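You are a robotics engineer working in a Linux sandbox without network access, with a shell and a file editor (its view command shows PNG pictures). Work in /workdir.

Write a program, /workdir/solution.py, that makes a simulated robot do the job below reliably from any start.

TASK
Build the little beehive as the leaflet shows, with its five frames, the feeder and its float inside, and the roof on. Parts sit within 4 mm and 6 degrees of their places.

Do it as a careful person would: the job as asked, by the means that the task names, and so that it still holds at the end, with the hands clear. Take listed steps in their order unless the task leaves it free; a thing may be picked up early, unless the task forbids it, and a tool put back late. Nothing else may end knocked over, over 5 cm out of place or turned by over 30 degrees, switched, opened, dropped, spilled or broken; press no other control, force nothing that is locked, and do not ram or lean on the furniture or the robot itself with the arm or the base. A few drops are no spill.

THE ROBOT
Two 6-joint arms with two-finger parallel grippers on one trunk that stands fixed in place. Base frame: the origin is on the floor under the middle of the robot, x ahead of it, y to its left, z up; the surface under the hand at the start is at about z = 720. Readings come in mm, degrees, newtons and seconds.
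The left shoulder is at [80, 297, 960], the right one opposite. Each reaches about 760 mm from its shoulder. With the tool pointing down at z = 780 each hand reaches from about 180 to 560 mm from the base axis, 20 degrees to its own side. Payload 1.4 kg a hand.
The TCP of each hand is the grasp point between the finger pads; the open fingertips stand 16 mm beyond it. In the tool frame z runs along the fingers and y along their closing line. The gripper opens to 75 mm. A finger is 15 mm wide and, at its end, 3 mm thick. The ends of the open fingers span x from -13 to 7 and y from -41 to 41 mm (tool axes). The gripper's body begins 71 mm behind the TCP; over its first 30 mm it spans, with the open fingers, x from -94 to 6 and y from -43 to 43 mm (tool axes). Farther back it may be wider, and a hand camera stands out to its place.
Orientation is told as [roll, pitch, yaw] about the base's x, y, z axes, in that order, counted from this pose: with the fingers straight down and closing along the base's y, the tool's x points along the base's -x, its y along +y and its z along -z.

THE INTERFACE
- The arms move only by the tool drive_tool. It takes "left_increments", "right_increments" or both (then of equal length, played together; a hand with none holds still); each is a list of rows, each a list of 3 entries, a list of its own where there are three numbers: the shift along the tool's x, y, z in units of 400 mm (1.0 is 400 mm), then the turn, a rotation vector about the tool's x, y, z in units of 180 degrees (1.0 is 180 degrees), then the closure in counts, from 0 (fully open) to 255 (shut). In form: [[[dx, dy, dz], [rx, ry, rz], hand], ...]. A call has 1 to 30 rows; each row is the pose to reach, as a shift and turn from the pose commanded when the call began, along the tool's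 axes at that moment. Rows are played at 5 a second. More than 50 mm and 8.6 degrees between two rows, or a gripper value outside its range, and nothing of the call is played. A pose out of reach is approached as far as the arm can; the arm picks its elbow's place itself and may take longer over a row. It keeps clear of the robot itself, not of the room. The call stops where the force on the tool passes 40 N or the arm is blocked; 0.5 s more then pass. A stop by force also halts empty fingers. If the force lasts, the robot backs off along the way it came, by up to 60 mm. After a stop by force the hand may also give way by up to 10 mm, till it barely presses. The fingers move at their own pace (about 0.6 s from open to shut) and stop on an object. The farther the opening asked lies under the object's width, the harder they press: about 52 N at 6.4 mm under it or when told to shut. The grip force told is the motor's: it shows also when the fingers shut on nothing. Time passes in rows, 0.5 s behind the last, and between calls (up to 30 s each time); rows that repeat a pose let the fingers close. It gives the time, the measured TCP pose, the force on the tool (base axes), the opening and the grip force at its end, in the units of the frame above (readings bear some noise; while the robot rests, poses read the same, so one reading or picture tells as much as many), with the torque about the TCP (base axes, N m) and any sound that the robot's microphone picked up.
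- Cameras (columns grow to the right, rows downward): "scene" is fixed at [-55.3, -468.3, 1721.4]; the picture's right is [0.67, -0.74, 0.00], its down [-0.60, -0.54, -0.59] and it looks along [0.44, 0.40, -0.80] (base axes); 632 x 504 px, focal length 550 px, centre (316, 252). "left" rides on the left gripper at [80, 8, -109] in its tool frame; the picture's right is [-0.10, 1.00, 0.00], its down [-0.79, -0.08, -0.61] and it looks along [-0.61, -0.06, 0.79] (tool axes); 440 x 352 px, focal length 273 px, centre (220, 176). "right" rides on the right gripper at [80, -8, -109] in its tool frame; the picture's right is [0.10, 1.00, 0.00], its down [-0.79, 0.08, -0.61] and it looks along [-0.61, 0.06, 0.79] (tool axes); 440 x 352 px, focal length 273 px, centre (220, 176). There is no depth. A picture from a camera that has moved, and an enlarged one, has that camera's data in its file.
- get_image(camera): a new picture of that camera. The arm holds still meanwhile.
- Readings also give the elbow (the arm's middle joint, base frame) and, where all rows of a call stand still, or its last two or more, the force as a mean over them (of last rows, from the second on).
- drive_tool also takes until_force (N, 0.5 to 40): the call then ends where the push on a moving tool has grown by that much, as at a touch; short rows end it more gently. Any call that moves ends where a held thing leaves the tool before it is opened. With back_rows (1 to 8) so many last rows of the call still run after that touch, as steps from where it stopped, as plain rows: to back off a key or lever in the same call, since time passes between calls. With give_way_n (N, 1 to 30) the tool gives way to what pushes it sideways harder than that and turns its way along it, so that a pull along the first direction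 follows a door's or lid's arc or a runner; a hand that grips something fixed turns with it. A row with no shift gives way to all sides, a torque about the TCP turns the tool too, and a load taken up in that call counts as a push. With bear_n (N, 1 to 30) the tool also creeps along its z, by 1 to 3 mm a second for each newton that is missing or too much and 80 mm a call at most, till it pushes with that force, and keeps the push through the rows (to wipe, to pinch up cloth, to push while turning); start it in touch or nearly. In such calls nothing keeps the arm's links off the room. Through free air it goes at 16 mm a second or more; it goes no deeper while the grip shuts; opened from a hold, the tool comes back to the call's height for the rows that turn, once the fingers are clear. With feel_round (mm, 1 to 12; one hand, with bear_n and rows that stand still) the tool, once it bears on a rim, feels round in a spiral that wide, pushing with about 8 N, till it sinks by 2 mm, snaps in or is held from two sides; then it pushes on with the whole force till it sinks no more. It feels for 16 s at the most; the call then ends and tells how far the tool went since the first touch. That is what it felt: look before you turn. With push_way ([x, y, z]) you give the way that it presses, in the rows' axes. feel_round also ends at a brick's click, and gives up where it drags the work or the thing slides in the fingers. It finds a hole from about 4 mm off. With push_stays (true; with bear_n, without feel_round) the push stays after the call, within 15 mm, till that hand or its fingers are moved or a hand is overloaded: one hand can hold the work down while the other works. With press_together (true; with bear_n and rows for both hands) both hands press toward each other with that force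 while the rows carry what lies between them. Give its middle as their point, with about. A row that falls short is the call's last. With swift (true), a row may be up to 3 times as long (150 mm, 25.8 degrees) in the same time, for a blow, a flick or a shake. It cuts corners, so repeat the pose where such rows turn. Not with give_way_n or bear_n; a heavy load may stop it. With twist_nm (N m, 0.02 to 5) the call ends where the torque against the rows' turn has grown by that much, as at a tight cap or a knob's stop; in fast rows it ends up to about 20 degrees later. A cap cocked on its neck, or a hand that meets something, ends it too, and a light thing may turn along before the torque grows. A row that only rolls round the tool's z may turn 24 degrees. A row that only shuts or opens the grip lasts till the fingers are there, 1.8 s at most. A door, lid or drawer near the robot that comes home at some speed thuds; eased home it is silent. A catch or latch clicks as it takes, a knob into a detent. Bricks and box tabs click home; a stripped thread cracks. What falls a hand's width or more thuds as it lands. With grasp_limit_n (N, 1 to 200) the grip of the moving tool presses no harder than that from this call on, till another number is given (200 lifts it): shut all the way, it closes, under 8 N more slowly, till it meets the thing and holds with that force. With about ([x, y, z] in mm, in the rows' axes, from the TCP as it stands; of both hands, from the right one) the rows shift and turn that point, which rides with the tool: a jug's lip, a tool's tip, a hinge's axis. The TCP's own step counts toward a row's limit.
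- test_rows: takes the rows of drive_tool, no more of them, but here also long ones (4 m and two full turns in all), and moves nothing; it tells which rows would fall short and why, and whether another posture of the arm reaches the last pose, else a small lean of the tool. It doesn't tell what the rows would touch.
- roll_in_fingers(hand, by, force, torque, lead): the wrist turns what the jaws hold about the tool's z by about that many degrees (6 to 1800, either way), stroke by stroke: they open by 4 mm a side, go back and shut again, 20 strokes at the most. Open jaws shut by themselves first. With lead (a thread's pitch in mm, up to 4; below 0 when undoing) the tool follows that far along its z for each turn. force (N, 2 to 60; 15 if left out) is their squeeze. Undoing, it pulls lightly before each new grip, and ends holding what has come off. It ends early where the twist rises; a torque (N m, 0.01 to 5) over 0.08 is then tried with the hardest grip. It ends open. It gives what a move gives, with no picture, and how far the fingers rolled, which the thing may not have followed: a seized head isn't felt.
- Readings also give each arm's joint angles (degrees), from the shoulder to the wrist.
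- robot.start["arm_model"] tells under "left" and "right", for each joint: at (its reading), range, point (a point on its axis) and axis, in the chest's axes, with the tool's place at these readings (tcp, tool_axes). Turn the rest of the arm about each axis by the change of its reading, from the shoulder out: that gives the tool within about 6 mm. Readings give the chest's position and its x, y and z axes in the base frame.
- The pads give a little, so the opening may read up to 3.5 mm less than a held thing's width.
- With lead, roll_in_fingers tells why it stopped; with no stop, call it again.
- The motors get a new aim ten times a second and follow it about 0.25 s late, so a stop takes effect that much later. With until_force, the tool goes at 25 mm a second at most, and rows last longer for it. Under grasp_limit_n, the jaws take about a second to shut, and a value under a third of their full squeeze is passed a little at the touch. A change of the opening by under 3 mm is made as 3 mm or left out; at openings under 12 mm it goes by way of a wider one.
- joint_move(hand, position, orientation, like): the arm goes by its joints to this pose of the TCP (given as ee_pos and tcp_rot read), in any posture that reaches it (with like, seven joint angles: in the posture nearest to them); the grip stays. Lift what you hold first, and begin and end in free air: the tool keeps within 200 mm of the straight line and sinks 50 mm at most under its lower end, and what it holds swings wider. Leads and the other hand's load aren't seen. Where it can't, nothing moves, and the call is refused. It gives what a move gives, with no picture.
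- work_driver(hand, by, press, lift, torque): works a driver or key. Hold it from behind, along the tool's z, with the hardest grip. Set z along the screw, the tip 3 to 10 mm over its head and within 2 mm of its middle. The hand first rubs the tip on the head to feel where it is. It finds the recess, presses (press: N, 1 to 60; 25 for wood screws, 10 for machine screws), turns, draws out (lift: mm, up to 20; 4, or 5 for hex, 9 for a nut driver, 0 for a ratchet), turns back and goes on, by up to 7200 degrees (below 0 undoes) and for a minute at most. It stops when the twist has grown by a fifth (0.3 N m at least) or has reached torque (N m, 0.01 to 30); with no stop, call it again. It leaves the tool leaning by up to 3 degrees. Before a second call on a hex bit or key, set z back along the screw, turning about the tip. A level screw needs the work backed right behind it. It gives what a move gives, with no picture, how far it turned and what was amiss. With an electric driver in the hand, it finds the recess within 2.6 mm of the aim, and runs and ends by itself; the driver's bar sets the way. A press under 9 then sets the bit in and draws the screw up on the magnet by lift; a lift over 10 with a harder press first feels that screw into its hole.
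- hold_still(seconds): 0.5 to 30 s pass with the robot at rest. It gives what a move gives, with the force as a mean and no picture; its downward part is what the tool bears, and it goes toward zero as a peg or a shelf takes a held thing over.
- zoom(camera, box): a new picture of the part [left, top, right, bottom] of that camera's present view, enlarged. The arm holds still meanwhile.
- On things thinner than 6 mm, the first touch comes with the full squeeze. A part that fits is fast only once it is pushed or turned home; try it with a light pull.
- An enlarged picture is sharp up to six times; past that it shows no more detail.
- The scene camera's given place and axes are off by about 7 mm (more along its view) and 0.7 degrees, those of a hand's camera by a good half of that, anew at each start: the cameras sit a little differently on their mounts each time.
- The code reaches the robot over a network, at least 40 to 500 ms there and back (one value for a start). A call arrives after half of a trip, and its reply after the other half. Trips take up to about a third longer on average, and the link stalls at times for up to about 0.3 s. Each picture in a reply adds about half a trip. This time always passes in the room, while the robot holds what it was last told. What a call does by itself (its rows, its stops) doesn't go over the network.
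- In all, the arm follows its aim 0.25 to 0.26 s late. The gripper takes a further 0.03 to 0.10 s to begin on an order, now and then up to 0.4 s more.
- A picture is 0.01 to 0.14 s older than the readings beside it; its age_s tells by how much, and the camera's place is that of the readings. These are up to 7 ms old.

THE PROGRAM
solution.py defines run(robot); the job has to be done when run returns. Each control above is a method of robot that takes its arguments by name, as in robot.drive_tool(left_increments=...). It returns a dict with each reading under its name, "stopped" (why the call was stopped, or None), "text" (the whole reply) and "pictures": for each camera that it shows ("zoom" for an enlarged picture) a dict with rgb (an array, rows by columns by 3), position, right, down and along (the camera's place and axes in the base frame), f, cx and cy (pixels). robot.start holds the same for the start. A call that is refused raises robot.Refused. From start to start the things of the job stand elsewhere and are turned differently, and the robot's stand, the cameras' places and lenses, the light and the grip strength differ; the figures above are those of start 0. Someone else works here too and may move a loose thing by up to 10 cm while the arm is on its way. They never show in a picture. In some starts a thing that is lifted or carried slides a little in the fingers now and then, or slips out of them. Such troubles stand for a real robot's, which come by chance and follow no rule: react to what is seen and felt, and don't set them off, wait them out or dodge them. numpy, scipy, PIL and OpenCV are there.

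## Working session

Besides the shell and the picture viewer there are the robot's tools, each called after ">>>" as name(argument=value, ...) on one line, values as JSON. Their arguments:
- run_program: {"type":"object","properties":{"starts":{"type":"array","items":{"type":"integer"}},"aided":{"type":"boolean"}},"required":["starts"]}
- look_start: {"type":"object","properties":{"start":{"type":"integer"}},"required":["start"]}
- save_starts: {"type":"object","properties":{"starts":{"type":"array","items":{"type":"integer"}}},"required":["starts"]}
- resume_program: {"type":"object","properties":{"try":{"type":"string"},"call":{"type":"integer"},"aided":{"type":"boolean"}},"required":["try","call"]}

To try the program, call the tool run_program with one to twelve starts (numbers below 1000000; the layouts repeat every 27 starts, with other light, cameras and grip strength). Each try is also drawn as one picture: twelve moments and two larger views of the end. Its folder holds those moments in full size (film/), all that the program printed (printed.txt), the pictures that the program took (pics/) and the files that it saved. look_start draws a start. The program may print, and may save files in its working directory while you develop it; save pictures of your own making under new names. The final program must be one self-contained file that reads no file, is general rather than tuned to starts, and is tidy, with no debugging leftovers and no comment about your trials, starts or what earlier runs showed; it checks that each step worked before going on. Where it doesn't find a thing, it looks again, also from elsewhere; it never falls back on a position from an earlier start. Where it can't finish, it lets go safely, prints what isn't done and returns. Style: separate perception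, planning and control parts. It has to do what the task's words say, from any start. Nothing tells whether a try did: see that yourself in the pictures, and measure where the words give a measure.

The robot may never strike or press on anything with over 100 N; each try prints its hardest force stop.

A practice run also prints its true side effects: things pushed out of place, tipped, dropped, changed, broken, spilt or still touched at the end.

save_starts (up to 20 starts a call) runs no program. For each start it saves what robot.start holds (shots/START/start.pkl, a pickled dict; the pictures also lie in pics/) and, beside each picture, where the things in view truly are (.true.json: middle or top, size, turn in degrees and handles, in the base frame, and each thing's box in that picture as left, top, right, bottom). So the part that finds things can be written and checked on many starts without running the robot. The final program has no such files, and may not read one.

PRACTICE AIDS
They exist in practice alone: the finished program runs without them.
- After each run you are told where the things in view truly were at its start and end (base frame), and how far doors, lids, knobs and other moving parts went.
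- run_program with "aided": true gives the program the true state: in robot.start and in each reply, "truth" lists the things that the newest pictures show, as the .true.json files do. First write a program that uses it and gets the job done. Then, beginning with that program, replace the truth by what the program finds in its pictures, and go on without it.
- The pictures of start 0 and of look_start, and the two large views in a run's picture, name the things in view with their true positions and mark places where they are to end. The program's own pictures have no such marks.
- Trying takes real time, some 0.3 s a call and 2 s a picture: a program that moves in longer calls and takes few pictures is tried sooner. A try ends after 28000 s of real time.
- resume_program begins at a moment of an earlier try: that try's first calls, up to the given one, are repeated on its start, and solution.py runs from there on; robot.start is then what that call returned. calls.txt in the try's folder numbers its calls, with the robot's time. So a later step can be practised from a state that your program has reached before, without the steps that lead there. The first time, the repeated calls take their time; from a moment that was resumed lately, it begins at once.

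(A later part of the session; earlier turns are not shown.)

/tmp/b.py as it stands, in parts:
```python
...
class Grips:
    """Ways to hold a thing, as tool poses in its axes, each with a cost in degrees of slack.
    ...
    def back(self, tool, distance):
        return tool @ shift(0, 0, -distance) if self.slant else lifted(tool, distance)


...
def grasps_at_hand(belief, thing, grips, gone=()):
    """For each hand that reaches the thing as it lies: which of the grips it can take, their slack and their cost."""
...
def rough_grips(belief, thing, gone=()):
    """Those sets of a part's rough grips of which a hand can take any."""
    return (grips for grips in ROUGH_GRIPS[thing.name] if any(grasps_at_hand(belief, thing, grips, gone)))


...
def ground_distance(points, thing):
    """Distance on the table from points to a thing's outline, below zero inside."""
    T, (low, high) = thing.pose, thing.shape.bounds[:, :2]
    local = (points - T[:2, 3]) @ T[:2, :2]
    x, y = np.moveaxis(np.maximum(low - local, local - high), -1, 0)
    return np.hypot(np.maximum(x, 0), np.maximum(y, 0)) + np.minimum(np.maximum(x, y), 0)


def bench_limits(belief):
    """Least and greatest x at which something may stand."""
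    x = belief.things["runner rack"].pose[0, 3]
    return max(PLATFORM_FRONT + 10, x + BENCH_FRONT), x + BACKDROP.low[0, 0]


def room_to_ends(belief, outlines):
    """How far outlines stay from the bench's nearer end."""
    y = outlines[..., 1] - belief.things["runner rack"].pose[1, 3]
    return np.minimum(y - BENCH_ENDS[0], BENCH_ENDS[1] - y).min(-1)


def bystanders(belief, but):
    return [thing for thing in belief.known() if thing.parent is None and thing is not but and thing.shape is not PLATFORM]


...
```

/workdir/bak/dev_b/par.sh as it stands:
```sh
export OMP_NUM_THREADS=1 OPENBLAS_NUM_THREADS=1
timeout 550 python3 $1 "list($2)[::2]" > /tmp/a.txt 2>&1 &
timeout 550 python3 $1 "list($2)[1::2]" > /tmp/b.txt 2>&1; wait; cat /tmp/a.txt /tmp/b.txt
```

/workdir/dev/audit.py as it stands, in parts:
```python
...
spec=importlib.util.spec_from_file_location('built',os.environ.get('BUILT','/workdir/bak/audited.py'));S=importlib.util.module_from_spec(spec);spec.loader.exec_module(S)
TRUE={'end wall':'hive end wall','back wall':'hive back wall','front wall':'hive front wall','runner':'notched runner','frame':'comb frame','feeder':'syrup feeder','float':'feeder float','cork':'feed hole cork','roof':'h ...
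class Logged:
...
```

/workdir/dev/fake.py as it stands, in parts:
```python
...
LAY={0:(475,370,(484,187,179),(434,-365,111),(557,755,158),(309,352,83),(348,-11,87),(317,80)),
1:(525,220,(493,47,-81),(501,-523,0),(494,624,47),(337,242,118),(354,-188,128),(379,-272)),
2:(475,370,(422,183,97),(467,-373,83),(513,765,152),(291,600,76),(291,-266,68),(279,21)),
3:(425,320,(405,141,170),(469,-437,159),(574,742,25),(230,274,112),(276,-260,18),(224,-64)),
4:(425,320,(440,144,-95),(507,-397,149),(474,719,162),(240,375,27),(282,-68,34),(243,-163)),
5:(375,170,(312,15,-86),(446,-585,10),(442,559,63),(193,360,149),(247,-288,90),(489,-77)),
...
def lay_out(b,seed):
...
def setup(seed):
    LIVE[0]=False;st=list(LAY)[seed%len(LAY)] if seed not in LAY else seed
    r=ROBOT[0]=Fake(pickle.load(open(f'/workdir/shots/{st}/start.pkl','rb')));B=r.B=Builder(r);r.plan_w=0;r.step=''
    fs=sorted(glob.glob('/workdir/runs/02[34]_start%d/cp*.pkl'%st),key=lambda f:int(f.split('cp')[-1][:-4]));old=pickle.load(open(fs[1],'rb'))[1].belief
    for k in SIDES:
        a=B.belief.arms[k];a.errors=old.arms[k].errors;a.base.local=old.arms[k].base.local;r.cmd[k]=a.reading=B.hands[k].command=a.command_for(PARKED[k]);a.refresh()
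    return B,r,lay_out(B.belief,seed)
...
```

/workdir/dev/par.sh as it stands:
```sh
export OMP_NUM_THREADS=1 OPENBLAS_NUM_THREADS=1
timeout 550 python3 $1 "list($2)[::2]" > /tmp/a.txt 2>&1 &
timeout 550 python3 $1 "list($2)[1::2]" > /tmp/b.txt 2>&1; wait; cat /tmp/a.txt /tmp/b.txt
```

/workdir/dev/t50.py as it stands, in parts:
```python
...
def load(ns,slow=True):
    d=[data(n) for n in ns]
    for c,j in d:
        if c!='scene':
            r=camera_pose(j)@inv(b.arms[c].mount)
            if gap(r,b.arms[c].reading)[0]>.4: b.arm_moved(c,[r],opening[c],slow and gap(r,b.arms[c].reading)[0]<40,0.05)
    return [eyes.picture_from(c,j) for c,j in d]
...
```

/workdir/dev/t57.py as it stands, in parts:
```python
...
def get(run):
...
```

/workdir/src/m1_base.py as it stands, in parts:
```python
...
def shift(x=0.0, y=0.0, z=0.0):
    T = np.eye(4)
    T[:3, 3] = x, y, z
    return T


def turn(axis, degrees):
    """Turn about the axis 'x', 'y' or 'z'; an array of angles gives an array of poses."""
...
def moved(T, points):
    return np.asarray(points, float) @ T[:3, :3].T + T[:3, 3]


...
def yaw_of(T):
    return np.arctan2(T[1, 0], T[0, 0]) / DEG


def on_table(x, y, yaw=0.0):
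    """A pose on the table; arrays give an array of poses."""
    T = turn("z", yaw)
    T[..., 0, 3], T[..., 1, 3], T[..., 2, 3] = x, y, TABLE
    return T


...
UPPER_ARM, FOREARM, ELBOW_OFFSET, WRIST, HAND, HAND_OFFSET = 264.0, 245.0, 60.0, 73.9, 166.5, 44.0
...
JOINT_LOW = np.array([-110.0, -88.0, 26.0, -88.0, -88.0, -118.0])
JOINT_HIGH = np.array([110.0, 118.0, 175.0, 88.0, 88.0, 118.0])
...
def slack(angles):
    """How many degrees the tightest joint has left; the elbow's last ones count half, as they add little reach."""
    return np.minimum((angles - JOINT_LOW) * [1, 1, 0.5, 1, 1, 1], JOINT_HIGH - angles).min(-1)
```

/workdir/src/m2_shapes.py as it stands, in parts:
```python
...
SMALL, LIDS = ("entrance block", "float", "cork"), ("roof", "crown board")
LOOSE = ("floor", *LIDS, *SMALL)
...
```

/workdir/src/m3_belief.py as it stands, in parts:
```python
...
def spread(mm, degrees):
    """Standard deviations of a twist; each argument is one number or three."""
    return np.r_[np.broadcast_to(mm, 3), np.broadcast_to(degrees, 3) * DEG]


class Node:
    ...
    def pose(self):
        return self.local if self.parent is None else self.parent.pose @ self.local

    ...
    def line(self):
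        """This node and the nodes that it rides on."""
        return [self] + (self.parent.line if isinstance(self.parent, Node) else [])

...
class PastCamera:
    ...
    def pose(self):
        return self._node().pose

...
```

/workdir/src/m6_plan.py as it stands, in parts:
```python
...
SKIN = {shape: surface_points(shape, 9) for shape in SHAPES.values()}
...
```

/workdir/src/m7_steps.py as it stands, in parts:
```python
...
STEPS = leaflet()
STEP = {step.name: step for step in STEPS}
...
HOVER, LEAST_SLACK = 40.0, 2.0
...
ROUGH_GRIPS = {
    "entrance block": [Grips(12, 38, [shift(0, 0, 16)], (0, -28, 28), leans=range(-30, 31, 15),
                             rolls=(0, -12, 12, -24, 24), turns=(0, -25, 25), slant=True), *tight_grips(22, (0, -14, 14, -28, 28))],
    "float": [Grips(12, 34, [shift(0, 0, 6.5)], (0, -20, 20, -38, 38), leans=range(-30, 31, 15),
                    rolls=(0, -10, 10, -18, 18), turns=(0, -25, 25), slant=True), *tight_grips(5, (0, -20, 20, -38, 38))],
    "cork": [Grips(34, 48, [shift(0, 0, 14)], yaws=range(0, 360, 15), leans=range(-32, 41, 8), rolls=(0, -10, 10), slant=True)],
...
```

```bash
cd /workdir; cat dev/fake.py; sed -n 1,140p src/m6_plan.py
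```

```text
"fake.py 'seeds': whole job on a kinematic robot with perfect sight; seeds <14 are real layouts, others mixed at random"
from lab import *
import m5_search,m9_hand
LAY={0:(475,370,(484,187,179),(434,-365,111),(557,755,158),(309,352,83),(348,-11,87),(317,80)),
1:(525,220,(493,47,-81),(501,-523,0),(494,624,47),(337,242,118),(354,-188,128),(379,-272)),
2:(475,370,(422,183,97),(467,-373,83),(513,765,152),(291,600,76),(291,-266,68),(279,21)),
3:(425,320,(405,141,170),(469,-437,159),(574,742,25),(230,274,112),(276,-260,18),(224,-64)),
4:(425,320,(440,144,-95),(507,-397,149),(474,719,162),(240,375,27),(282,-68,34),(243,-163)),
5:(375,170,(312,15,-86),(446,-585,10),(442,559,63),(193,360,149),(247,-288,90),(489,-77)),
7:(475,170,(466,-29,178),(459,-542,93),(500,566,128),(296,374,107),(285,4,83),(375,-320)),
8:(375,220,(419,46,-100),(261,-518,100),(373,632,35),(186,230,114),(215,-296,151),(189,-32)),
10:(525,220,(539,45,-83),(533,-466,173),(456,598,8),(321,324,87),(335,-220,65),(343,103)),
11:(475,270,(470,98,-95),(393,-457,67),(458,654,38),(276,157,50),(378,-124,101),(311,-133)),
12:(425,320,(377,170,-18),(428,-424,152),(415,719,64),(255,539,88),(319,-147,-1),(294,-18)),
13:(375,320,(372,140,-88),(400,-424,116),(331,718,96),(205,145,99),(262,-97,132),(232,-186))}
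MORE={18:(475,320,(398,175,0),(505,-421,60),(502,695,168),(550,560,4),(301,-84,58),(330,-20))}
def lay_out(b,seed):
    if seed==1018: LAY[18]=MORE[18];r=lay_out(b,18);del LAY[18];return r
    rng=np.random.default_rng(seed);K=list(LAY)
    X,Y=LAY[seed][:2] if seed in LAY else (rng.choice([375,375,425,475,525]),rng.choice([170,220,270,320,370]))
    put=lambda n,*p:b.put(b.things[n],None,on_table(*p),spread(.1,.1))
    put('runner rack',X,Y);put('wall rack',X,Y+83.1);put('frame rack',X+30,Y-342.3)
    for j,n in enumerate(LOOSE):
        for _ in range(999):
            if seed in LAY: put(n,*LAY[seed][2+j]);break
            L=LAY[rng.choice(K)];p=L[2+j];b.things[n].lost=True;O=bystanders(b,None);s=(6,6) if n=='floor' else (10,40)
            put(n,p[0]-L[0]+X+rng.normal()*s[0],p[1]-L[1]+Y+rng.normal()*s[1],p[2]+rng.normal()*3+180*rng.integers(2) if n=='floor' else rng.uniform(0,180))
            P=moved(b.things[n].pose,SKIN[b.things[n].shape])[:,:2]
            if min(ground_distance(P,o).min() for o in O)>(3 if n=='floor' else 20) and b.things[n].middle[0]>max(182,X-206) and P[:,0].min()>X-245 and (n=='floor' or min(np.linalg.norm(b.things[n].middle[:2]-SHOULDER[k][:2]) for k in SIDES)<685): break
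    return X,Y
class FakeFit:
    pictures=[None]
    def denies(s,t): return False
    def shows(s,t): return True
    def seen(s,t): return .9,99
class Fake:
    class Refused(Exception): pass
    def __init__(s,start): s.start=start;s.n=0;s.cmd={k:tool_reading(start,k) for k in SIDES};s.open={k:75. for k in SIDES};s.truth=[];s.hits={}
    def drive_tool(s,**a):
        s.n+=1;side='left' if 'left_increments' in a else 'right';rows=a[side+'_increments'];c0=last=s.cmd[side];b=s.B.belief;arm=b.arms[side];h=s.B.hands[side];old=arm.reading
        assert 1<=len(rows)<=30
        for r in rows:
            T=c0@step(np.r_[np.array(r[0])*400,np.array(r[1])*np.pi]);d,an=gap(last,T);assert d<50 and an<8.6,(d,an);last=T
            if d>1:
                arm.reading=T;arm.refresh();sp=h.space();sl=slack(joint_angles(side,T))
                if sl<-.5: s.hit('limit',sl)
                if clearance(moved(T,sp.bare_hand),TRUNK,5)<0: s.hit('body',clearance(moved(T,sp.bare_hand),TRUNK,5))
                if clearance(sp.points(arm.pose),sp.other_arm,50)<47: s.hit('ARM',clearance(sp.points(arm.pose),sp.other_arm,50)-47)
                if h.load is not None and h.load.corners[:,2].min()<TABLE+3 and room_to_ends(b,h.load.corners)<5: s.hit('END',room_to_ends(b,h.load.corners))
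                if not(h.closure==255 and h.load is None):
                    v=sp.room(arm.pose,1) if h.load is None else min(clearance(sp.points(arm.pose),sp.fixed[1:],1)+(0 if d>15 else 30),clearance(sp.points(arm.pose),sp.other_arm,1))
                    if v<-2.5: s.hit(blame(b,sp,arm.pose),v)
        s.cmd[side]=arm.reading=last;arm.refresh();want=75*(1-rows[-1][2]/255)
        if h.load is not None and want<1: want=s.open[side]
        elif want<1:
            K=b.known();w=s.open[side]/2;sh=[(t.shape,t.pose) for t in K];P=[[moved(arm.pose,(x,g*w,z)) for x in(-5,0,5) for z in(2,8,12,15)] for g in(-1,1)]
            want=max(0,2*w-sum(min(cast(sh,p,-g*arm.pose[None,:3,1])[0][0] for p in Q) for g,Q in zip((-1,1),P))-.8)
            if want>2 and s.plan_w: want=s.plan_w-.8
        arm.reading=old;arm.refresh();s.open[side]=want
        R=(last@inv(DOWN))[:3,:3];rpy=np.array([np.arctan2(R[2,1],R[2,2]),-np.arcsin(R[2,0]),np.arctan2(R[1,0],R[0,0])])/DEG
        return {side+'_ee_pos':last[:3,3],side+'_tcp_rot':rpy,side+'_grip_width':want,side+'_force':[0,0,0],'stopped':None,'text':''}
    def hit(s,k,v):
        if k=='backdrop/load' and s.step in('roof','crown board') and v>-25: return
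        if s.step.startswith('runner') and 'wall/hand' in k and v>-3.6: return
        key=(k,s.step,*[f.name for f in traceback.extract_stack() if 'src' in f.filename][-5:-2]);s.hits[key]=min(s.hits.get(key,0),round(float(v)))
def choose(s,p,t,g,least=0): s.belief.put(t,*g[0]);return True,True
Eyes.take=lambda *a,**k:None;Eyes.explain=lambda *a,**k:FakeFit();Eyes.choose=choose
_grasp=Handler.grasp
def grasp(s,hand,thing,tool,grips): hand.robot.plan_w=grips.width;_grasp(s,hand,thing,tool,grips);hand.robot.plan_w=0
Handler.grasp=grasp
def setup(seed):
    LIVE[0]=False;st=list(LAY)[seed%len(LAY)] if seed not in LAY else seed
    r=ROBOT[0]=Fake(pickle.load(open(f'/workdir/shots/{st}/start.pkl','rb')));B=r.B=Builder(r);r.plan_w=0;r.step=''
    fs=sorted(glob.glob('/workdir/runs/02[34]_start%d/cp*.pkl'%st),key=lambda f:int(f.split('cp')[-1][:-4]));old=pickle.load(open(fs[1],'rb'))[1].belief
    for k in SIDES:
        a=B.belief.arms[k];a.errors=old.arms[k].errors;a.base.local=old.arms[k].base.local;r.cmd[k]=a.reading=B.hands[k].command=a.command_for(PARKED[k]);a.refresh()
    return B,r,lay_out(B.belief,seed)
def job(seed,verbose=False):
    B,r,XY=setup(seed);out=[];t0=time.time();b=B.belief
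    def lg(*a):
        if verbose and a[0] not in('reach','align','pushed','down','in hand','placed'): log(*a)
        if a[0] in('PRINT','aside') or a[0]=='site' and a[1]>1: out.append('%s[%s]'%(r.step[:7],' '.join(str(x.round().astype(int)) if isinstance(x,np.ndarray) else str(x) for x in a[a[0]=='PRINT':] if x is not None and not isinstance(x,list))))
    builtins.log=lg;mc_build.print=mb_handle.print=lambda *a:lg('PRINT',*a);ok='ok'
    for s in STEPS:
        r.step=s.name
        try: B.do(s)
        except Trouble as e: wire(B,None);pickle.dump(B,open(f'/tmp/fail{seed}.pkl','wb'));ok='FAIL %s %s'%(s.name,np.r_[b.things[s.name].pose[:2,3],yaw_of(b.things[s.name].pose)].round());break
    out=[o for k,o in enumerate(out) if o not in out[:k]]
    print(seed,ok,'%d,%d'%XY,'%.0fs'%(time.time()-t0),r.n,*(out if ok!='ok' or verbose or r.hits or 'all' in sys.argv else [o for o in out if 'site' not in o and 'aside ' not in o]),r.hits or '',flush=True)
    return B
if __name__=='__main__':
    for seed in eval(sys.argv[1]): job(seed,'v' in sys.argv)
from m5b_fallen import *

# ======================================================================================
# Planning 1: ways and viewpoints that are within reach and clear of everything
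# ======================================================================================


def surface_points(shape, spacing):
    points, (shape, T) = [], shape.boxed(np.eye(4))
    for low, high in zip(shape.low, shape.high):
        grid = np.array(list(itertools.product(*(np.linspace(a, b, int(np.ceil((b - a) / spacing)) + 1) for a, b in zip(low, high)))))
        points.append(grid[((grid == low) | (grid == high)).any(1)])
    return moved(T, np.concatenate(points))


FINGER_POINTS = {sign: surface_points(shape, 12) for sign, shape in FINGERS.items()}
PALM_POINTS = surface_points(PALM, 18)
LINK_POINTS = {k: surface_points(LINKS[k], 30) for k in (2, 3)}
SKIN = {shape: surface_points(shape, 9) for shape in SHAPES.values()}


def hand_points(opening):
    return np.concatenate([PALM_POINTS] + [FINGER_POINTS[sign] + [0, sign * opening / 2, 0] for sign in (-1, 1)])


def clearance(points, shapes, most=40.0):
    """Least distance of the points from the shapes, up to most."""
    low, high = points.min(0), points.max(0)
    for shape, T in shapes:
        corners = moved(T, shape.corners)
        reach = max(most, 0)
        if (corners.min(0) < high + reach).all() and (corners.max(0) > low - reach).all():
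            local = (points - T[:3, 3]) @ T[:3, :3]
            near = local[((local > shape.bounds[0] - reach) & (local < shape.bounds[1] + reach)).all(1)]
            if len(near):
                most = min(most, shape.distance(near).min())
    return most


def joint_way(side, start, goal):
    """Tool poses on the straight way in joint space, without the start."""
    a, b = joint_angles(side, start), joint_angles(side, goal)
    count = int(np.ceil(max(np.abs(b - a).max() / 4, gap(start, goal)[0] / 25, 1)))
    return [tool_at(side, a + (b - a) * k / count) for k in range(1, count)] + [goal]


def highest(arm, tool, height):
    """The tool raised straight up to this height, as far as the arm reaches."""
    rises = np.arange(10, height - tool[2, 3] + 10, 10)
    return lifted(tool, max(itertools.takewhile(lambda rise: arm.slack(lifted(tool, rise)) > 2, rises), default=0))


def tucked(side, pan, roll=0.0):
    """The hand high and near the shoulder."""
    return tool_at(side, [pan, -5, 80, 75, 0, roll])


PARKED = {"left": tucked("left", 70), "right": tucked("right", -70)}
TABLE_TOP = (Shape([((-500, 1500), (-1500, 1500), (0, TABLE), "table")], []), np.eye(4))
UNSEEN = Shape([((-500, 1500), (-1500, 1500), (0, TABLE + 150), "table"), ((520, 1500), (-1500, 1500), (0, TABLE + 320), "table")], [])


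def surroundings(belief):
    """The fixed things that the belief doesn't hold; the leaflet can't stand where a small part lies."""
    rack = belief.things["runner rack"]
    if rack.lost:
        return TRUNK[1:] + [(UNSEEN, np.eye(4))]
    small = [thing for thing in belief.known() if thing.name in SMALL and thing.parent is None]
    behind = max([0] + [thing.corners[:, 0].max() + 10 - rack.pose[0, 3] - BACKDROP.low[0, 0] for thing in small])
    return TRUNK[1:] + [(BACKDROP, rack.pose @ shift(behind))]


class Space:
    """What one arm, with its opening and a load in a grasp, has to keep clear of."""

    ARM_GAP = 42.0  # the robot lets its arms come no nearer to each other than about this

    def __init__(self, belief, side, opening, load=None, grasp=None, ignore=()):
        self.side, self.arm = side, belief.arms[side]
        carried = [] if load is None else belief.family(load)
        self.fixed = [TABLE_TOP] + surroundings(belief)
        self.fixed += [(thing.shape, thing.pose) for thing in belief.known() if thing not in carried and thing not in ignore]
        self.other_arm = [part for arm in belief.arms.values() if arm is not self.arm for part in arm.shapes()]
        self.bare_hand = hand_points(opening)
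        self.hand = np.concatenate([self.bare_hand] + [moved(inv(load.pose @ grasp) @ thing.pose, SKIN[thing.shape]) for thing in carried])

    def points(self, tool):
        links = link_poses(shift(*SHOULDER[self.side]), joint_angles(self.side, tool))
        return np.concatenate([moved(tool, self.hand)] + [moved(links[k], local) for k, local in LINK_POINTS.items()])

    def room(self, tool, most=40.0):
        points = self.points(tool)
        room = min(clearance(points, self.fixed, most), clearance(points, self.other_arm, most + self.ARM_GAP) - self.ARM_GAP)
        if clearance(points[:len(self.hand)], TRUNK) < 40:  # the robot guards its trunk by where it reads its hand to be
            room = min(room, clearance(moved(self.arm.command_for(tool), self.bare_hand), TRUNK, most + 4) - 4)
        return room

    def alone(self):
        """The same space, once the other arm has made way."""
        self.other_arm = []
        return self

    def _is_clear(self, way, margin):
        """Whether the way keeps a margin, which may be small only straight above its two ends."""
        along = np.r_[0, np.cumsum([np.linalg.norm((b - a)[:2, 3]) + 2 * gap(a, b)[1] for a, b in zip(way, way[1:])])]
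        needed = np.minimum(self.room(way[0], 5) + 0.15 * along, self.room(way[-1], 5) + 0.15 * (along[-1] - along))
        order = np.argsort(np.abs(along - along[-1] / 2))
        return all(self.room(way[k], margin + 1) > min(needed[k] - 1.5, margin) for k in order)

    def _tucked_near(self, tool):
        pan, *_, roll = joint_angles(self.side, tool)
        return tucked(self.side, max(pan, -55) if self.side == "left" else min(pan, 55), roll)

    def _detours(self, start, goal, persistent):
        """Poses to pass through, and the margin to keep: the plainest first, and in the end some at random."""
        for height, tucks in ((0, 0), (900, 0), (940, 0), (990, 0), (990, 1), (990, 2), (990, 3), (0, 1), (0, 3)):
            up, down = highest(self.arm, start, height), highest(self.arm, goal, height)
            yield [up] + [self._tucked_near(T) for bit, T in ((1, up), (2, down)) if tucks & bit] + [down], 16
        up, down = highest(self.arm, start, 990), highest(self.arm, goal, 990)
        ends = joint_angles(self.side, np.array([up, down]))
        for pan, rest in ((1, 0), (0, 1), (0.5, 0), (0.5, 1), (1, 0.4)):
            yield [up, tool_at(self.side, ends[0] + (ends[1] - ends[0]) * np.r_[pan, [rest] * 5]), down], 16
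        chance = np.random.default_rng(0)
        for _ in range(150 * persistent):
            up, down = (highest(self.arm, T, T[2, 3] + chance.uniform(0, 150)) for T in (start, goal))
            ends = joint_angles(self.side, np.array([up, down]))
            via = chance.dirichlet((1, 1)) @ ends + chance.normal((0, -10, -5, 0, 0, 0), 18)
            yield [up, tool_at(self.side, np.clip(via, JOINT_LOW + 8, JOINT_HIGH - 8)), down], 9

    def route(self, start, goal, persistent=False):
        """Tool poses from the start to the goal, or None."""
        for stops, margin in self._detours(start, goal, persistent):
            way = [start] + between(start, stops[0], 20, 5)
            way += [T for a, b in zip(stops, stops[1:]) for T in joint_way(self.side, a, b)] + between(stops[-1], goal, 20, 5)
            if (slack(joint_angles(self.side, np.array(stops[1:-1]).reshape(-1, 4, 4))) > 0).all() and self._is_clear(way, margin):
                return way[1:]
        return None


def viewpoints(belief, side, target, distance, elevation, bearing=None):
```

```bash
cd /workdir; cat src/m2_shapes.py | sed -n 60,260p; tail -30 runs/068_start1049/calls.txt | cut -c1-200; ls runs/068_start1049/pics | tail -30
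```

```text
            for axis, su, sv in itertools.product(range(3), (-1, 1), (-1, 1)):
                u, v = np.eye(3)[(axis + 1) % 3] * su, np.eye(3)[(axis + 2) % 3] * sv
                start = np.where(u + v > 0, high, low)
                points, along = self._line(start, np.where(np.arange(3) == axis, high, start))
                beside, other, across = (self.distance(points + 0.05 * d) <= 0 for d in (u - v, v - u, u + v))
                convex, concave = ~(beside | other | across), across & (beside != other)
                rounding = 0.15 * (u + v) * convex[:, None]
                yield (points - rounding)[convex | concave], along

    def distance(self, points):
        """Distance of points from the shape, below zero inside."""
        out = np.maximum(self.low - points[:, None], points[:, None] - self.high)
        return (np.linalg.norm(np.maximum(out, 0), axis=2) + np.minimum(out.max(2), 0)).min(1)

    def boxed(self, T):
        """The shape that holds the boxes and its pose, if this one has pose T."""
        return self, T


class Toppled(Shape):
    """A former shape, turned by a yaw and tipped over onto the bench with its top toward +x; axes are its former ones."""

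    def __init__(self, former, tilt, yaw=0):
        T = turn("y", tilt) @ turn("z", yaw)
        self._enclose(moved(T, former.points))
        self.former, self.axes = former, shift(*-self.middle[:2], -self.bounds[0, 2]) @ T
        self.points, self.along = moved(self.axes, former.points), former.along @ T[:3, :3].T
        self.edge, self.material = former.edge, former.material
        self._enclose(self.points)

    def distance(self, points):
        return self.former.distance(moved(inv(self.axes), points))

    def boxed(self, T):
        return self.former.boxed(T @ self.axes)


def block(half_x, half_y, z, material):
    return [((-half_x, half_x), (-half_y, half_y), z, material)]


def mirrored(boxes, axes):
    for axis in axes:
        k = "xy".index(axis)
        boxes = boxes + [b[:k] + ((-b[k][0], -b[k][1]),) + b[k + 1:] for b in boxes]
    return boxes


def ring(radius, z, sides=24):
    rim = moved_ring(radius, z, sides)
    return list(zip(rim, np.roll(rim, 1, axis=0)))


def moved_ring(radius, z, sides):
    return turn("z", np.arange(sides) * 360 / sides)[:, :3] @ [radius, 0, z, 1]


def disc(radius, z, material):
    return [b for a in np.arange(9, 90, 12) * DEG for b in block(radius * np.cos(a), radius * np.sin(a), z, material)]


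FLOOR_TOP, POST_TOP, WALL_HEIGHT = 14.7, 129.7, 115.0
END_WALL_X, LONG_WALL_Y, SLOT_Y = 106.3, 76.3, 12.05
LEDGE_TOP, SLOT_BOTTOM, NOTCH_BOTTOM, LUG_BOTTOM = 87.9, 78.2, 20.0, 85.5


def floor_boxes():
    z = (FLOOR_TOP, POST_TOP)
    post = [((101.3, 117), (71.3, 87), z, "wood"), ((95.4, 101.3), (81.7, 87), z, "wood"),
            ((111.7, 117), (65.4, 71.3), z, "wood"), ((95.4, 100.7), (65.4, 70.7), z, "wood")]
    holder = [((40.6, 47.9), (-101, -83.5), (FLOOR_TOP, 30.3), "wood"),
              ((34.3, 40.6), (-101, -95.9), (FLOOR_TOP, 30.3), "wood")]
    landing = [((-70, 70), (-125.2, -87), (0, FLOOR_TOP), "wood")]
    return block(117, 87, (0, FLOOR_TOP), "wood") + landing + mirrored(post, "xy") + mirrored(holder, "x")


def long_wall_boxes(material):
    z = (67.9, LEDGE_TOP)
    ledge = [((-92.5, 92.5), (-9.9, -5), z, "pine"), ((-92.5, 92.5), (-18, -14.2), z, "pine"),
             ((-90.7, 90.7), (-14.2, -9.9), (z[0], SLOT_BOTTOM), "pine")]
    return block(99, 5, (0, WALL_HEIGHT), material) + ledge + mirrored([((90.7, 92.5), (-14.2, -9.9), z, "pine")], "x")


def runner_boxes():
    teeth = [((max(-90, x - 7.2), min(90, x + 7.2)), (-1.9, 1.9), (NOTCH_BOTTOM, 30), "steel") for x in range(-90, 91, 30)]
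    return block(90, 1.9, (0, NOTCH_BOTTOM), "steel") + teeth


SHAPES = {
    "floor": Shape(floor_boxes()),
    "end wall": Shape(block(69, 5, (0, WALL_HEIGHT), "white")),
    "back wall": Shape(long_wall_boxes("white")),
    "front wall": Shape(long_wall_boxes("blue")),
    "entrance block": Shape(block(40, 6, (8.6, 30), "red") + mirrored([((10.2, 40), (-6, 6), (0, 8.6), "red")], "x")),
    "runner": Shape(runner_boxes()),
    "frame": Shape(block(69, 7, (LUG_BOTTOM, 93), "pine") + block(49, 1.5, (6, LUG_BOTTOM), "comb") + block(49, 7, (-0.5, 6), "pine")
                   + mirrored([((49, 55), (-10, 10), (-0.5, 84.6), "pine")], "x")),
    "feeder": Shape(block(52, 8, (0, 4), "green") + mirrored([((-54.3, 54.3), (8, 11), (0, 92.8), "green")], "y")
                    + mirrored([((52, 54.3), (-8, 8), (0, 92.8), "green"), ((54.3, 69), (-7, 7), (LUG_BOTTOM, 92.8), "green")], "x")),
    "float": Shape(block(48, 6, (0, 12), "pine")),
    "crown board": Shape(block(116, 86, (5.2, 11.2), "pine") + mirrored([((43.2, 56.8), (-60, 60), (11.2, 28), "wood")], "x")),
    "cork": Shape(disc(17, (11, 24), "cork") + disc(12, (0, 11), "cork"), ring(16.8, 23.9) + ring(16.8, 11.3) + ring(11.5, 0.4)),
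    "roof": Shape(block(127, 97, (0, 48.5), "felt") + block(90, 9, (48.5, 68), "wood")),
    "wall rack": Shape([((-113, 113), (-13.7, 141.3), (0, 35.5), "wood")]),
    "runner rack": Shape([((-104, 104), (-10.5, 44), (0, 17.5), "wood")]),
    "frame rack": Shape([((-69, 69), (-220.4, 18.7), (0, 17.3), "wood")]),
}

# The other ways in which a small part may lie after a fall.
SHAPES["cork leaning"] = Toppled(SHAPES["cork"], 60)
SHAPES["cork on its side"] = Toppled(SHAPES["cork"], 90)
SHAPES["cork upside down"] = Toppled(SHAPES["cork on its side"], 90)
SHAPES["entrance block on end"] = Toppled(SHAPES["entrance block"], 90)
SHAPES["entrance block upside down"] = Toppled(SHAPES["entrance block on end"], 90)
SHAPES["entrance block on its side"] = Toppled(SHAPES["entrance block on end"], 90, 90)

# How far a part strays in its seat (standard deviations: mm along, and degrees about, its axes).
PLAY = {
    "end wall": ((1.2, 0.3, 0.1), (0.25, 0.1, 0.2)), "back wall": ((1.2, 0.3, 0.1), (0.25, 0.1, 0.2)),
    "front wall": ((1.2, 0.3, 0.1), (0.25, 0.1, 0.2)), "entrance block": ((0.5, 0.9, 0.1), (0.5, 0.1, 0.8)),
    "runner": ((0.4, 0.3, 0.15), (1.0, 0.1, 0.1)), "frame": ((1.4, 0.6, 0.2), (0.4, 0.1, 0.5)),
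    "feeder": ((1.4, 0.6, 0.2), (0.4, 0.1, 0.5)), "float": ((2.5, 1.2, 1), (0.5, 0.5, 1)),
    "crown board": ((1, 1, 0.2), (0.1, 0.1, 0.5)), "cork": ((0.7, 0.7, 0.5), (0.5, 0.5, 0.5)), "roof": ((2, 2, 0.5), (0.2, 0.2, 1)),
}

# What stands in each rack: name, kind and the place of its slot.
RACKS = {
    "wall rack": [("back wall", "back wall", 0), ("front wall", "front wall", 53.1),
                  ("end wall 1", "end wall", 90.3), ("end wall 2", "end wall", 127.4)],
    "runner rack": [("runner 1", "runner", 0), ("runner 2", "runner", 33)],
    "frame rack": [(f"frame {k + 1}", "frame", -40.05 * k) for k in range(5)] + [("feeder", "feeder", -200.25)],
}
RACK_SEAT = 8.0
SLOTS = {name: (rack, shift(0, y, RACK_SEAT)) for rack, slots in RACKS.items() for name, _, y in slots}
# Counted from the runner rack: the bench's front edge, its ends, and the space that is left to the leaflet and the props.
BENCH_FRONT, BENCH_ENDS = -250.0, (-925.0, 565.0)
BACKDROP = Shape([((125 + 0.45 * z, 600), (-560, 60), (z, z + 50), "table") for z in range(0, 300, 50)]
                 + [((230, 600), (-900, -560), (0, 300), "table")], [])
SMALL, LIDS = ("entrance block", "float", "cork"), ("roof", "crown board")
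LOOSE = ("floor", *LIDS, *SMALL)
KIND = {name: kind for slots in RACKS.values() for name, kind, _ in slots} | {name: name for name in LOOSE}


def finger_thickness(height):
    return 3.2 + 0.21 * height if height < 28 else min(30.0, 9.1 + 0.5 * (height - 28))


def finger_shape(sign):
    """A finger in tool axes, counted from its pad: a stack of boxes, with its straight edges as lines."""
    heights = (0, 2, 4, 7, 10, 14, 18, 23, 28, 35, 43, 52, 61, 75, 87)
    boxes = [((-6.5 - 0.95 * (a + b) / 2 if b <= 61 else -94, 6.5), (0, sign * finger_thickness((a + b) / 2)),
              (16 - b, 16 - a), "robot") for a, b in zip(heights, heights[1:])]
    return Shape(boxes, [])


FINGERS = {sign: finger_shape(sign) for sign in (-1, 1)}
PALM = Shape([((-94, 9), (-44, 44), (-105, -62), "robot"), ((-80, -8), (-36, 36), (-200, -105), "robot"),
              ((-150, -80), (-36, 36), (-200, -130), "robot"), ((-14, 72), (-10, 10), (-136, -116), "robot"),
              ((68, 102), (-24, 24), (-138, -103), "robot")], [])
LINKS = {1: Shape([((-40, 40), (-45, 45), (-45, UPPER_ARM + 40), "robot")], []),
         2: Shape([((-100, 35), (-45, 45), (-40, 60), "robot"), ((-92, -28), (-36, 36), (60, FOREARM + 35), "robot")], []),
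         3: Shape([((-45, 45), (-45, 45), (-35, WRIST + 35), "robot")], [])}
PLATFORM_FRONT = 163.0
PLATFORM_BOX = [((-80, PLATFORM_FRONT), (-428, 428), (796, 859), "paint")]
PLATFORM = Shape(PLATFORM_BOX, [])
PLATFORM_EDGE = Shape(PLATFORM_BOX, [((PLATFORM_FRONT, -400, 858.9), (PLATFORM_FRONT, 400, 858.9))])
POSTS = Shape([((-72, -18), (-27, 27), (860, 1500), "robot")] + mirrored([((10, 110), (250, 350), (860, 1000), "robot")], "y"), [])
TRUNK = [(PLATFORM, np.eye(4)), (POSTS, np.eye(4))]


def hand_shapes(tool, opening):
    return [(PALM, tool)] + [(FINGERS[sign], tool @ shift(0, sign * opening / 2, 0)) for sign in (-1, 1)]
896 1370.6 s drive_tool
897 1372.0 s drive_tool
898 1373.0 s drive_tool
899 1374.0 s drive_tool
900 1375.0 s drive_tool
901 1376.0 s drive_tool
902 1377.6 s drive_tool
903 1379.2 s drive_tool
904 1379.4 s get_image
905 1386.5 s drive_tool
906 1386.8 s get_image
907 1388.2 s drive_tool
908 1390.0 s drive_tool
909 1390.3 s get_image
910 1392.2 s drive_tool
911 1393.4 s drive_tool
912 1394.4 s drive_tool
913 1395.4 s drive_tool
914 1396.7 s drive_tool
915 1398.1 s drive_tool
916 1399.7 s drive_tool
917 1401.3 s drive_tool
918 1403.2 s drive_tool
919 1404.5 s drive_tool
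920 1406.2 s drive_tool
921 1407.7 s drive_tool
922 1408.1 s get_image
923 1409.9 s drive_tool
924 1414.2 s drive_tool
925 1415.8 s drive_tool
854_left.json
854_left.png
874_left.json
874_left.png
876_left.json
876_left.png
879_left.json
879_left.png
913_left.json
913_left.png
916_left.json
916_left.png
919_left.json
919_left.png
921_left.json
921_left.png
931_left.json
931_left.png
933_left.json
933_left.png
936_left.json
936_left.png
961_left.json
961_left.png
963_left.json
963_left.png
966_left.json
966_left.png
979_left.json
979_left.png
```

```bash
cd /workdir/dev; cat > t61.py <<'EOF'
from fake import *
LAY[49]=(425,370,(440,200,80),(513,-376,-24),(576,826,179),(242,541,-71),(307,-134,-58),(234,74))
def mk(seed):
    if seed==49:
        L=LAY.pop(49);B,r,_=setup(0);LAY[49]=L;lay_out(B.belief,49);return B,r
    L=LAY.pop(49);B,r,_=setup(seed);LAY[49]=L;return B,r
if __name__=='__main__':
    builtins.log=lambda *a:None
    B,r=mk(49);b=B.belief;t=b.things['crown board']
    print(JOINT_LOW,JOINT_HIGH,UPPER_ARM,FOREARM,WRIST)
    def show(tag,g):
        a=b.arms['left'];tools=t.pose@g.open;sl=np.minimum(a.slack(tools),a.slack(g.back(tools,HOVER)))
        print(tag,len(tools),'best slack %.1f'%sl.max(),'n>2',(sl>2).sum(),[(s,len(f),round(float(x.max()),1)) for s,f,x,c in grasps_at_hand(b,t,g)])
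    for g in ROUGH_GRIPS['crown board']: show('now',g)
    sp=[shift(x,0,z)@turn('z',90) for x in (-50,50) for z in (17,21)]
    for leans in ((35,),(45,),(55,),(65,)):
        for turns in ((0,),(-15,15),(-30,30)):
            for sl in (False,True): show((leans,turns,sl),Grips(13.6,36,sp,(0,-45,45),leans=leans,rolls=(0,-13,13,-26,26),turns=turns,slant=sl))
EOF
OMP_NUM_THREADS=1 python3 t61.py
```

```text
[-110.  -88.   26.  -88.  -88. -118.] [110. 118. 175.  88.  88. 118.] 264.0 245.0 73.9
now 1080 best slack 10.7 n>2 6 []
now 720 best slack 18.2 n>2 8 []
((35,), (0,), False) 120 best slack 10.7 n>2 2 []
((35,), (0,), True) 120 best slack 11.1 n>2 2 []
((35,), (-15, 15), False) 240 best slack 9.0 n>2 4 []
((35,), (-15, 15), True) 240 best slack 9.5 n>2 4 []
((35,), (-30, 30), False) 240 best slack -1.8 n>2 0 []
((35,), (-30, 30), True) 240 best slack 0.0 n>2 0 []
((45,), (0,), False) 120 best slack 18.2 n>2 6 []
((45,), (0,), True) 120 best slack 18.2 n>2 6 []
((45,), (-15, 15), False) 240 best slack 18.5 n>2 8 []
((45,), (-15, 15), True) 240 best slack 18.5 n>2 8 []
((45,), (-30, 30), False) 240 best slack 15.3 n>2 6 [('left', 2, 8.4)]
((45,), (-30, 30), True) 240 best slack 15.3 n>2 6 [('left', 2, 8.9)]
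((55,), (0,), False) 120 best slack 22.2 n>2 7 []
((55,), (0,), True) 120 best slack 22.2 n>2 7 []
((55,), (-15, 15), False) 240 best slack 24.2 n>2 16 [('left', 1, 14.9)]
((55,), (-15, 15), True) 240 best slack 24.2 n>2 16 []
((55,), (-30, 30), False) 240 best slack 23.1 n>2 18 [('left', 1, 19.5)]
((55,), (-30, 30), True) 240 best slack 23.1 n>2 18 []
((65,), (0,), False) 120 best slack 24.0 n>2 12 []
((65,), (0,), True) 120 best slack 24.0 n>2 12 []
((65,), (-15, 15), False) 240 best slack 27.3 n>2 30 []
((65,), (-15, 15), True) 240 best slack 27.3 n>2 30 []
((65,), (-30, 30), False) 240 best slack 27.5 n>2 30 []
((65,), (-30, 30), True) 240 best slack 27.5 n>2 30 []
```

```bash
cd /workdir; ls shots | sort -n | tr '\n' ' '; ls shots/3 shots/3/pics runs/068_start1049; python3 -c "
import json,glob
for f in sorted(glob.glob('shots/3/pics/*scene*.true.json')): print(f, [ (u['name'],u['centre'],u.get('yaw')) for u in (lambda j: j if isinstance(j,list) else j.get('things',j))(json.load(open(f)))][:30])"; grep -h "NOTE seek" runs/*/log.txt | awk '{print $4,$5}' | sort | uniq -c
```

```text
0 1 2 3 4 5 6 7 8 9 10 11 12 13 14 15 16 17 18 19 20 21 22 23 24 25 runs/068_start1049:
calls.txt
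film
film.png
pics
printed.txt
solution.py

shots/3:
pics
start.pkl

shots/3/pics:
000_left.json
000_left.png
000_left.true.json
000_right.json
000_right.png
000_right.true.json
000_scene.json
000_scene.png
000_scene.true.json
shots/3/pics/000_scene.true.json [('hive floor', [409.0, 161.0, 785.0], 170.0), ('hive end wall', [425.0, 530.0, 785.0], -90.0), ('hive end wall', [425.0, 493.0, 785.0], -90.0), ('hive front wall', [425.0, 450.0, 785.0], 0.0), ('hive back wall', [425.0, 397.0, 785.0], 0.0), ('notched runner', [425.0, 353.0, 743.0], 0.0), ('notched runner', [425.0, 320.0, 743.0], 0.0), ('comb frame', [455.0, -22.0, 774.0], -90.0), ('comb frame', [455.0, -62.0, 774.0], -90.0), ('comb frame', [455.0, -102.0, 774.0], -90.0), ('comb frame', [455.0, -142.0, 774.0], -90.0), ('comb frame', [455.0, -182.0, 774.0], -90.0), ('syrup feeder', [455.0, -222.0, 774.0], -90.0), ('feeder float', [278.0, -261.0, 726.0], 108.0), ('entrance block', [230.0, 275.0, 735.0], 112.0), ('crown board', [573.0, 744.0, 734.0], -155.0)]
      6 cork 
      2 crown board
      2 entrance block
      2 float 
     13 floor 
      1 roof 
```

```bash
cd /workdir/dev; cat > t62.py <<'EOF'
"share of random shoves of a loose part after which no grip reaches it"
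from t61 import *
import json
NAMES={'floor':'hive floor','roof':'hive roof','crown board':'crown board','entrance block':'entrance block','float':'feeder float','cork':'feed hole cork'}
def truth(k):
    T={}
    for f in glob.glob(f'/workdir/shots/{k}/pics/*.true.json'):
        j=json.load(open(f))
        for u in (j if isinstance(j,list) else j['things']): T.setdefault(u['name'],[]).append(u)
    return T
def real(k):
    T=truth(k);B,r=mk(0);b=B.belief
    ru=min(T['notched runner'],key=lambda u:u['centre'][1]);X,Y=ru['centre'][:2];Y=220+50*round((Y-220)/50) if abs((Y-20)%50-25)>20 else Y-33
    put=lambda n,*p:b.put(b.things[n],None,on_table(*p),spread(.1,.1))
    put('runner rack',X,Y);put('wall rack',X,Y+83.1);put('frame rack',X+30,Y-342.3)
    for n in LOOSE:
        if NAMES[n] in T:
            u=T[NAMES[n]][0];put(n,*u['centre'][:2],u['yaw'])
            if n=='floor': b.things[n].local=b.things[n].local@shift(0,19.1,0)
        else: b.things[n].lost=True
    return B,(X,Y)
def shoves(b,n,count,rng):
    t=b.things[n];home=t.local;O=bystanders(b,t);near,far=bench_limits(b);out=[]
    for _ in range(200):
        a=rng.uniform(0,2*np.pi);d=rng.uniform(30,100);T=shift(d*np.cos(a),d*np.sin(a))@home;P=moved(T,SKIN[t.shape])[:,:2]
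        if min(ground_distance(P,o).min() for o in O)>8 and room_to_ends(b,P)>-5 and P[:,0].min()>near-5 and (P[:,0].max()<far+40 or n in LIDS): out.append(T)
        if len(out)==count: break
    return out
def gone_by(b,n): return [b.things[s.name] for s in STEPS[:STEPS.index(STEP[n])]]+[b.things['floor']]
if __name__=='__main__':
    builtins.log=lambda *a:None;tot={}
    for k in eval(sys.argv[1]):
        B,XY=real(k);b=B.belief;rng=np.random.default_rng(k);line=[]
        for n in (*LIDS,*SMALL):
            t=b.things[n]
            if t.lost: continue
            home=t.local;bad=[];S=shoves(b,n,12,rng)
            for T in S:
                t.local=T;g=gone_by(b,n)
                if not(any(grasps_at_hand(b,t,STEP[n].grips,g)) or any(rough_grips(b,t,g))): bad.append(tuple(int(v) for v in (*T[:2,3],yaw_of(T))))
            t.local=home;tot.setdefault(n,np.zeros(2,int)).__iadd__([len(bad),len(S)])
            if bad: line.append((n,tuple(home[:2,3].round().astype(int).tolist()),len(S),bad))
        print(k,XY,line,flush=True)
    print(tot)
EOF
bash par.sh t62.py "range(26)"
```

```text
0 (475.0, 370) [('crown board', (557, 755), 12, [(655, 753, 158), (610, 815, 158)])]
2 (475.0, 370) []
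4 (425.0, 320) []
6 (375.0, 370) []
8 (375.0, 220) []
10 (525.0, 220) []
12 (425.0, 320) []
14 (425.0, 270) []
16 (425.0, 220) []
18 (475.0, 320) []
20 (525.0, 220) []
22 (525.0, 220) []
24 (425.0, 220) []
{'crown board': array([  2, 156]), 'entrance block': array([  0, 132]), 'float': array([  0, 156]), 'cork': array([ 0, 24]), 'roof': array([ 0, 12])}
1 (525.0, 220) []
3 (425.0, 320) [('crown board', (573, 744), 12, [(671, 744, -155), (651, 759, -155)])]
5 (375.0, 170) []
7 (475.0, 170) []
9 (475.0, 320) []
11 (475.0, 270) []
13 (375.0, 320) []
15 (425.0, 270) []
17 (425.0, 170) []
19 (425.0, 320) []
21 (425.0, 220) []
23 (425.0, 370) [('crown board', (528, 809), 12, [(554, 836, 179), (584, 833, 179), (603, 817, 179)])]
25 (525.0, 220) [('crown board', (606, 637), 12, [(690, 632, -159), (678, 650, -159)])]
{'crown board': array([  7, 156]), 'entrance block': array([  0, 156]), 'float': array([  0, 132]), 'cork': array([ 0, 12]), 'roof': array([ 0, 12])}
```

```bash
cd /workdir/dev; cat > t63.py <<'EOF'
from t62 import *
builtins.log=lambda *a:None
BAD=[(0,655,753,158),(0,610,815,158),(3,671,744,-155),(3,651,759,-155),(23,554,836,179),(23,584,833,179),(23,603,817,179),(23,576,826,179),(25,690,632,-159),(25,678,650,-159)]
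def case(c):
    B,_=real(c[0]);b=B.belief;t=b.things['crown board'];t.local=on_table(*c[1:]);return B,b,t
if __name__=='__main__':
    P=list(itertools.product((-50,50),(17,21,24),(0,-25,25,-45,45,-52,52),(0,180),(35,45,55,65),(0,-8,8,-16,16,-26,26),(0,-15,15,-30,30,-45,45)))
    G={op:Grips(13.6,op,[shift(x,0,z)@turn('z',90) for x in (-50,50) for z in (17,21,24)],(0,-25,25,-45,45,-52,52),leans=(35,45,55,65),rolls=(0,-8,8,-16,16,-26,26),turns=(0,-15,15,-30,30,-45,45),slant=True) for op in (30,40,50)}
    for c in BAD:
        B,b,t=case(c);print(c)
        for op,g in G.items():
            for s,f,x,co in grasps_at_hand(b,t,g,gone_by(b,'crown board')):
                print('  ',op,len(f),*['%s:%.0f'%(P[f[k]],x[k]) for k in range(min(4,len(f)))])
    tot=0;bad=[]
    for k in list(LAY):
        B,r=mk(k);b=B.belief;rng=np.random.default_rng(k)
        for n in ('roof','cork'):
            t=b.things[n];home=t.local
            for T in shoves(b,n,15,rng):
                t.local=T;g=gone_by(b,n);tot+=1
                if not(any(grasps_at_hand(b,t,STEP[n].grips,g)) or any(rough_grips(b,t,g))): bad.append((k,n,*(int(v) for v in (*T[:2,3],yaw_of(T)))))
            t.local=home
    print(tot,bad)
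EOF
OMP_NUM_THREADS=1 timeout 560 python3 t63.py
```

```text
(0, 655, 753, 158)
   30 37 (50, 24, 45, 180, 55, -8, -30):17 (50, 21, 45, 180, 55, -8, -30):17 (50, 24, 52, 180, 55, 0, -45):17 (50, 24, 52, 180, 45, -8, -15):8
   40 53 (50, 24, 25, 180, 55, 0, -30):11 (50, 24, 45, 180, 55, -8, -30):17 (50, 21, 45, 180, 55, -8, -30):17 (50, 24, 45, 180, 55, 0, -45):15
   50 37 (50, 24, 25, 180, 55, 0, -30):11 (50, 21, 25, 180, 55, 0, -30):11 (50, 24, 45, 180, 55, -8, -30):17 (50, 24, 45, 180, 55, 0, -45):15
(0, 610, 815, 158)
   30 75 (50, 24, 52, 180, 55, 0, 0):12 (50, 21, 52, 180, 55, 0, 0):12 (50, 24, 45, 180, 55, 0, 0):10 (50, 21, 45, 180, 55, 0, 0):9
   40 87 (50, 24, 52, 180, 55, 0, 0):12 (50, 21, 52, 180, 55, 0, 0):12 (50, 24, 45, 180, 55, 0, 0):10 (50, 21, 45, 180, 55, 0, 0):9
   50 50 (50, 24, 52, 180, 55, 0, 0):12 (50, 21, 52, 180, 55, 0, 0):12 (50, 24, 45, 180, 55, 0, 0):10 (50, 21, 45, 180, 55, 0, 0):9
(3, 671, 744, -155)
   30 3 (50, 24, 52, 180, 55, -16, -45):11 (50, 24, 52, 180, 55, -8, -45):3 (50, 21, 52, 180, 55, -8, -45):3
   40 6 (50, 24, 45, 180, 55, -16, -45):11 (50, 24, 52, 180, 55, -16, -45):11 (50, 24, 45, 180, 55, -8, -45):3 (50, 21, 45, 180, 55, -8, -45):3
   50 3 (50, 24, 25, 180, 55, -8, -45):3 (50, 24, 45, 180, 55, -8, -45):3 (50, 24, 52, 180, 55, -8, -45):3
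(3, 651, 759, -155)
   30 3 (50, 24, 52, 180, 55, -8, -45):9 (50, 24, 45, 180, 55, -16, -30):5 (50, 24, 52, 180, 55, -16, -30):5
   40 8 (50, 24, 52, 180, 55, -8, -45):9 (50, 24, 0, 180, 55, -16, -30):3 (50, 24, 25, 180, 55, -16, -30):5 (50, 24, 45, 180, 55, -16, -30):5
   50 4 (50, 24, 0, 180, 55, -8, -45):7 (50, 24, 25, 180, 55, -8, -45):8 (50, 24, 52, 180, 55, -8, -45):9 (50, 24, -25, 180, 55, -8, -45):5
(23, 554, 836, 179)
   30 115 (50, 24, 25, 180, 55, 0, -15):14 (50, 21, 25, 180, 55, 0, -15):14 (50, 24, 45, 180, 55, 0, -15):18 (50, 24, 52, 180, 55, 0, 0):11
   40 149 (50, 24, 25, 180, 55, 0, -15):14 (50, 21, 25, 180, 55, 0, -15):14 (50, 24, 45, 180, 55, 0, -15):18 (50, 24, 52, 180, 55, 0, 0):11
   50 110 (50, 24, 25, 180, 55, 0, -15):14 (50, 21, 25, 180, 55, 0, -15):14 (50, 24, 45, 180, 55, 0, -15):18 (50, 24, 52, 180, 55, 0, 0):11
(23, 584, 833, 179)
   30 61 (50, 24, 45, 180, 55, 0, -15):11 (50, 21, 45, 180, 55, 0, -15):11 (50, 24, 45, 180, 55, 0, -30):17 (50, 21, 45, 180, 55, 0, -30):17
   40 89 (50, 24, 45, 180, 55, 0, -15):11 (50, 21, 45, 180, 55, 0, -15):11 (50, 24, 25, 180, 55, 0, -30):12 (50, 24, 45, 180, 55, 0, -30):17
   50 61 (50, 24, 45, 180, 55, 0, -15):11 (50, 21, 45, 180, 55, 0, -15):11 (50, 24, 25, 180, 55, 0, -30):12 (50, 21, 25, 180, 55, 0, -30):12
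(23, 603, 817, 179)
   30 39 (50, 24, 45, 180, 55, 0, -30):16 (50, 21, 45, 180, 55, 0, -30):16 (50, 24, 25, 180, 55, -8, -15):9 (50, 21, 25, 180, 55, -8, -15):9
   40 67 (50, 24, 45, 180, 55, 0, -30):16 (50, 21, 45, 180, 55, 0, -30):16 (50, 24, 25, 180, 55, 0, -30):11 (50, 24, 25, 180, 55, -8, -15):9
   50 46 (50, 24, 45, 180, 55, 0, -30):16 (50, 21, 45, 180, 55, 0, -30):16 (50, 24, 25, 180, 55, 0, -30):11 (50, 21, 25, 180, 55, 0, -30):11
(23, 576, 826, 179)
   30 77 (50, 24, 25, 180, 55, 0, -15):10 (50, 21, 25, 180, 55, 0, -15):10 (50, 24, 45, 180, 55, 0, -30):20 (50, 24, 25, 180, 55, -8, -15):15
   40 105 (50, 24, 25, 180, 55, 0, -15):10 (50, 21, 25, 180, 55, 0, -15):10 (50, 24, 25, 180, 55, 0, -30):16 (50, 24, 45, 180, 55, 0, -30):20
   50 72 (50, 24, 25, 180, 55, 0, -15):10 (50, 21, 25, 180, 55, 0, -15):10 (50, 24, 25, 180, 55, 0, -30):16 (50, 21, 25, 180, 55, 0, -30):16
(25, 690, 632, -159)
   30 23 (50, 24, 0, 180, 35, -26, -30):14 (50, 24, 0, 180, 35, -26, -15):9 (50, 24, 25, 180, 35, -26, -30):14 (50, 24, 25, 180, 35, -26, -15):9
   40 29 (50, 24, 0, 180, 45, -16, -45):15 (50, 24, -45, 180, 55, -16, -30):14 (50, 24, 0, 180, 45, -16, -30):9 (50, 24, -52, 180, 55, -16, -30):14
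   50 27 (50, 24, -25, 180, 55, -8, -45):17 (50, 24, -45, 180, 55, -8, -45):17 (50, 24, -52, 180, 55, -8, -45):16 (50, 24, 0, 180, 45, -8, -45):9
(25, 678, 650, -159)
   30 22 (50, 24, 0, 180, 35, -26, -15):11 (50, 24, 25, 180, 35, -26, -15):11 (50, 24, 0, 180, 35, -26, -30):14 (50, 24, 45, 180, 35, -26, -15):11
   40 32 (50, 24, 0, 180, 45, -16, -30):11 (50, 24, -25, 180, 55, -16, -30):16 (50, 24, -25, 180, 55, -8, -30):9 (50, 24, 0, 180, 45, -16, -45):16
   50 30 (50, 24, 0, 180, 55, -8, -45):18 (50, 24, -25, 180, 55, -8, -45):18 (50, 24, 0, 180, 45, -8, -45):10 (50, 21, 0, 180, 45, -8, -45):10
390 []
```

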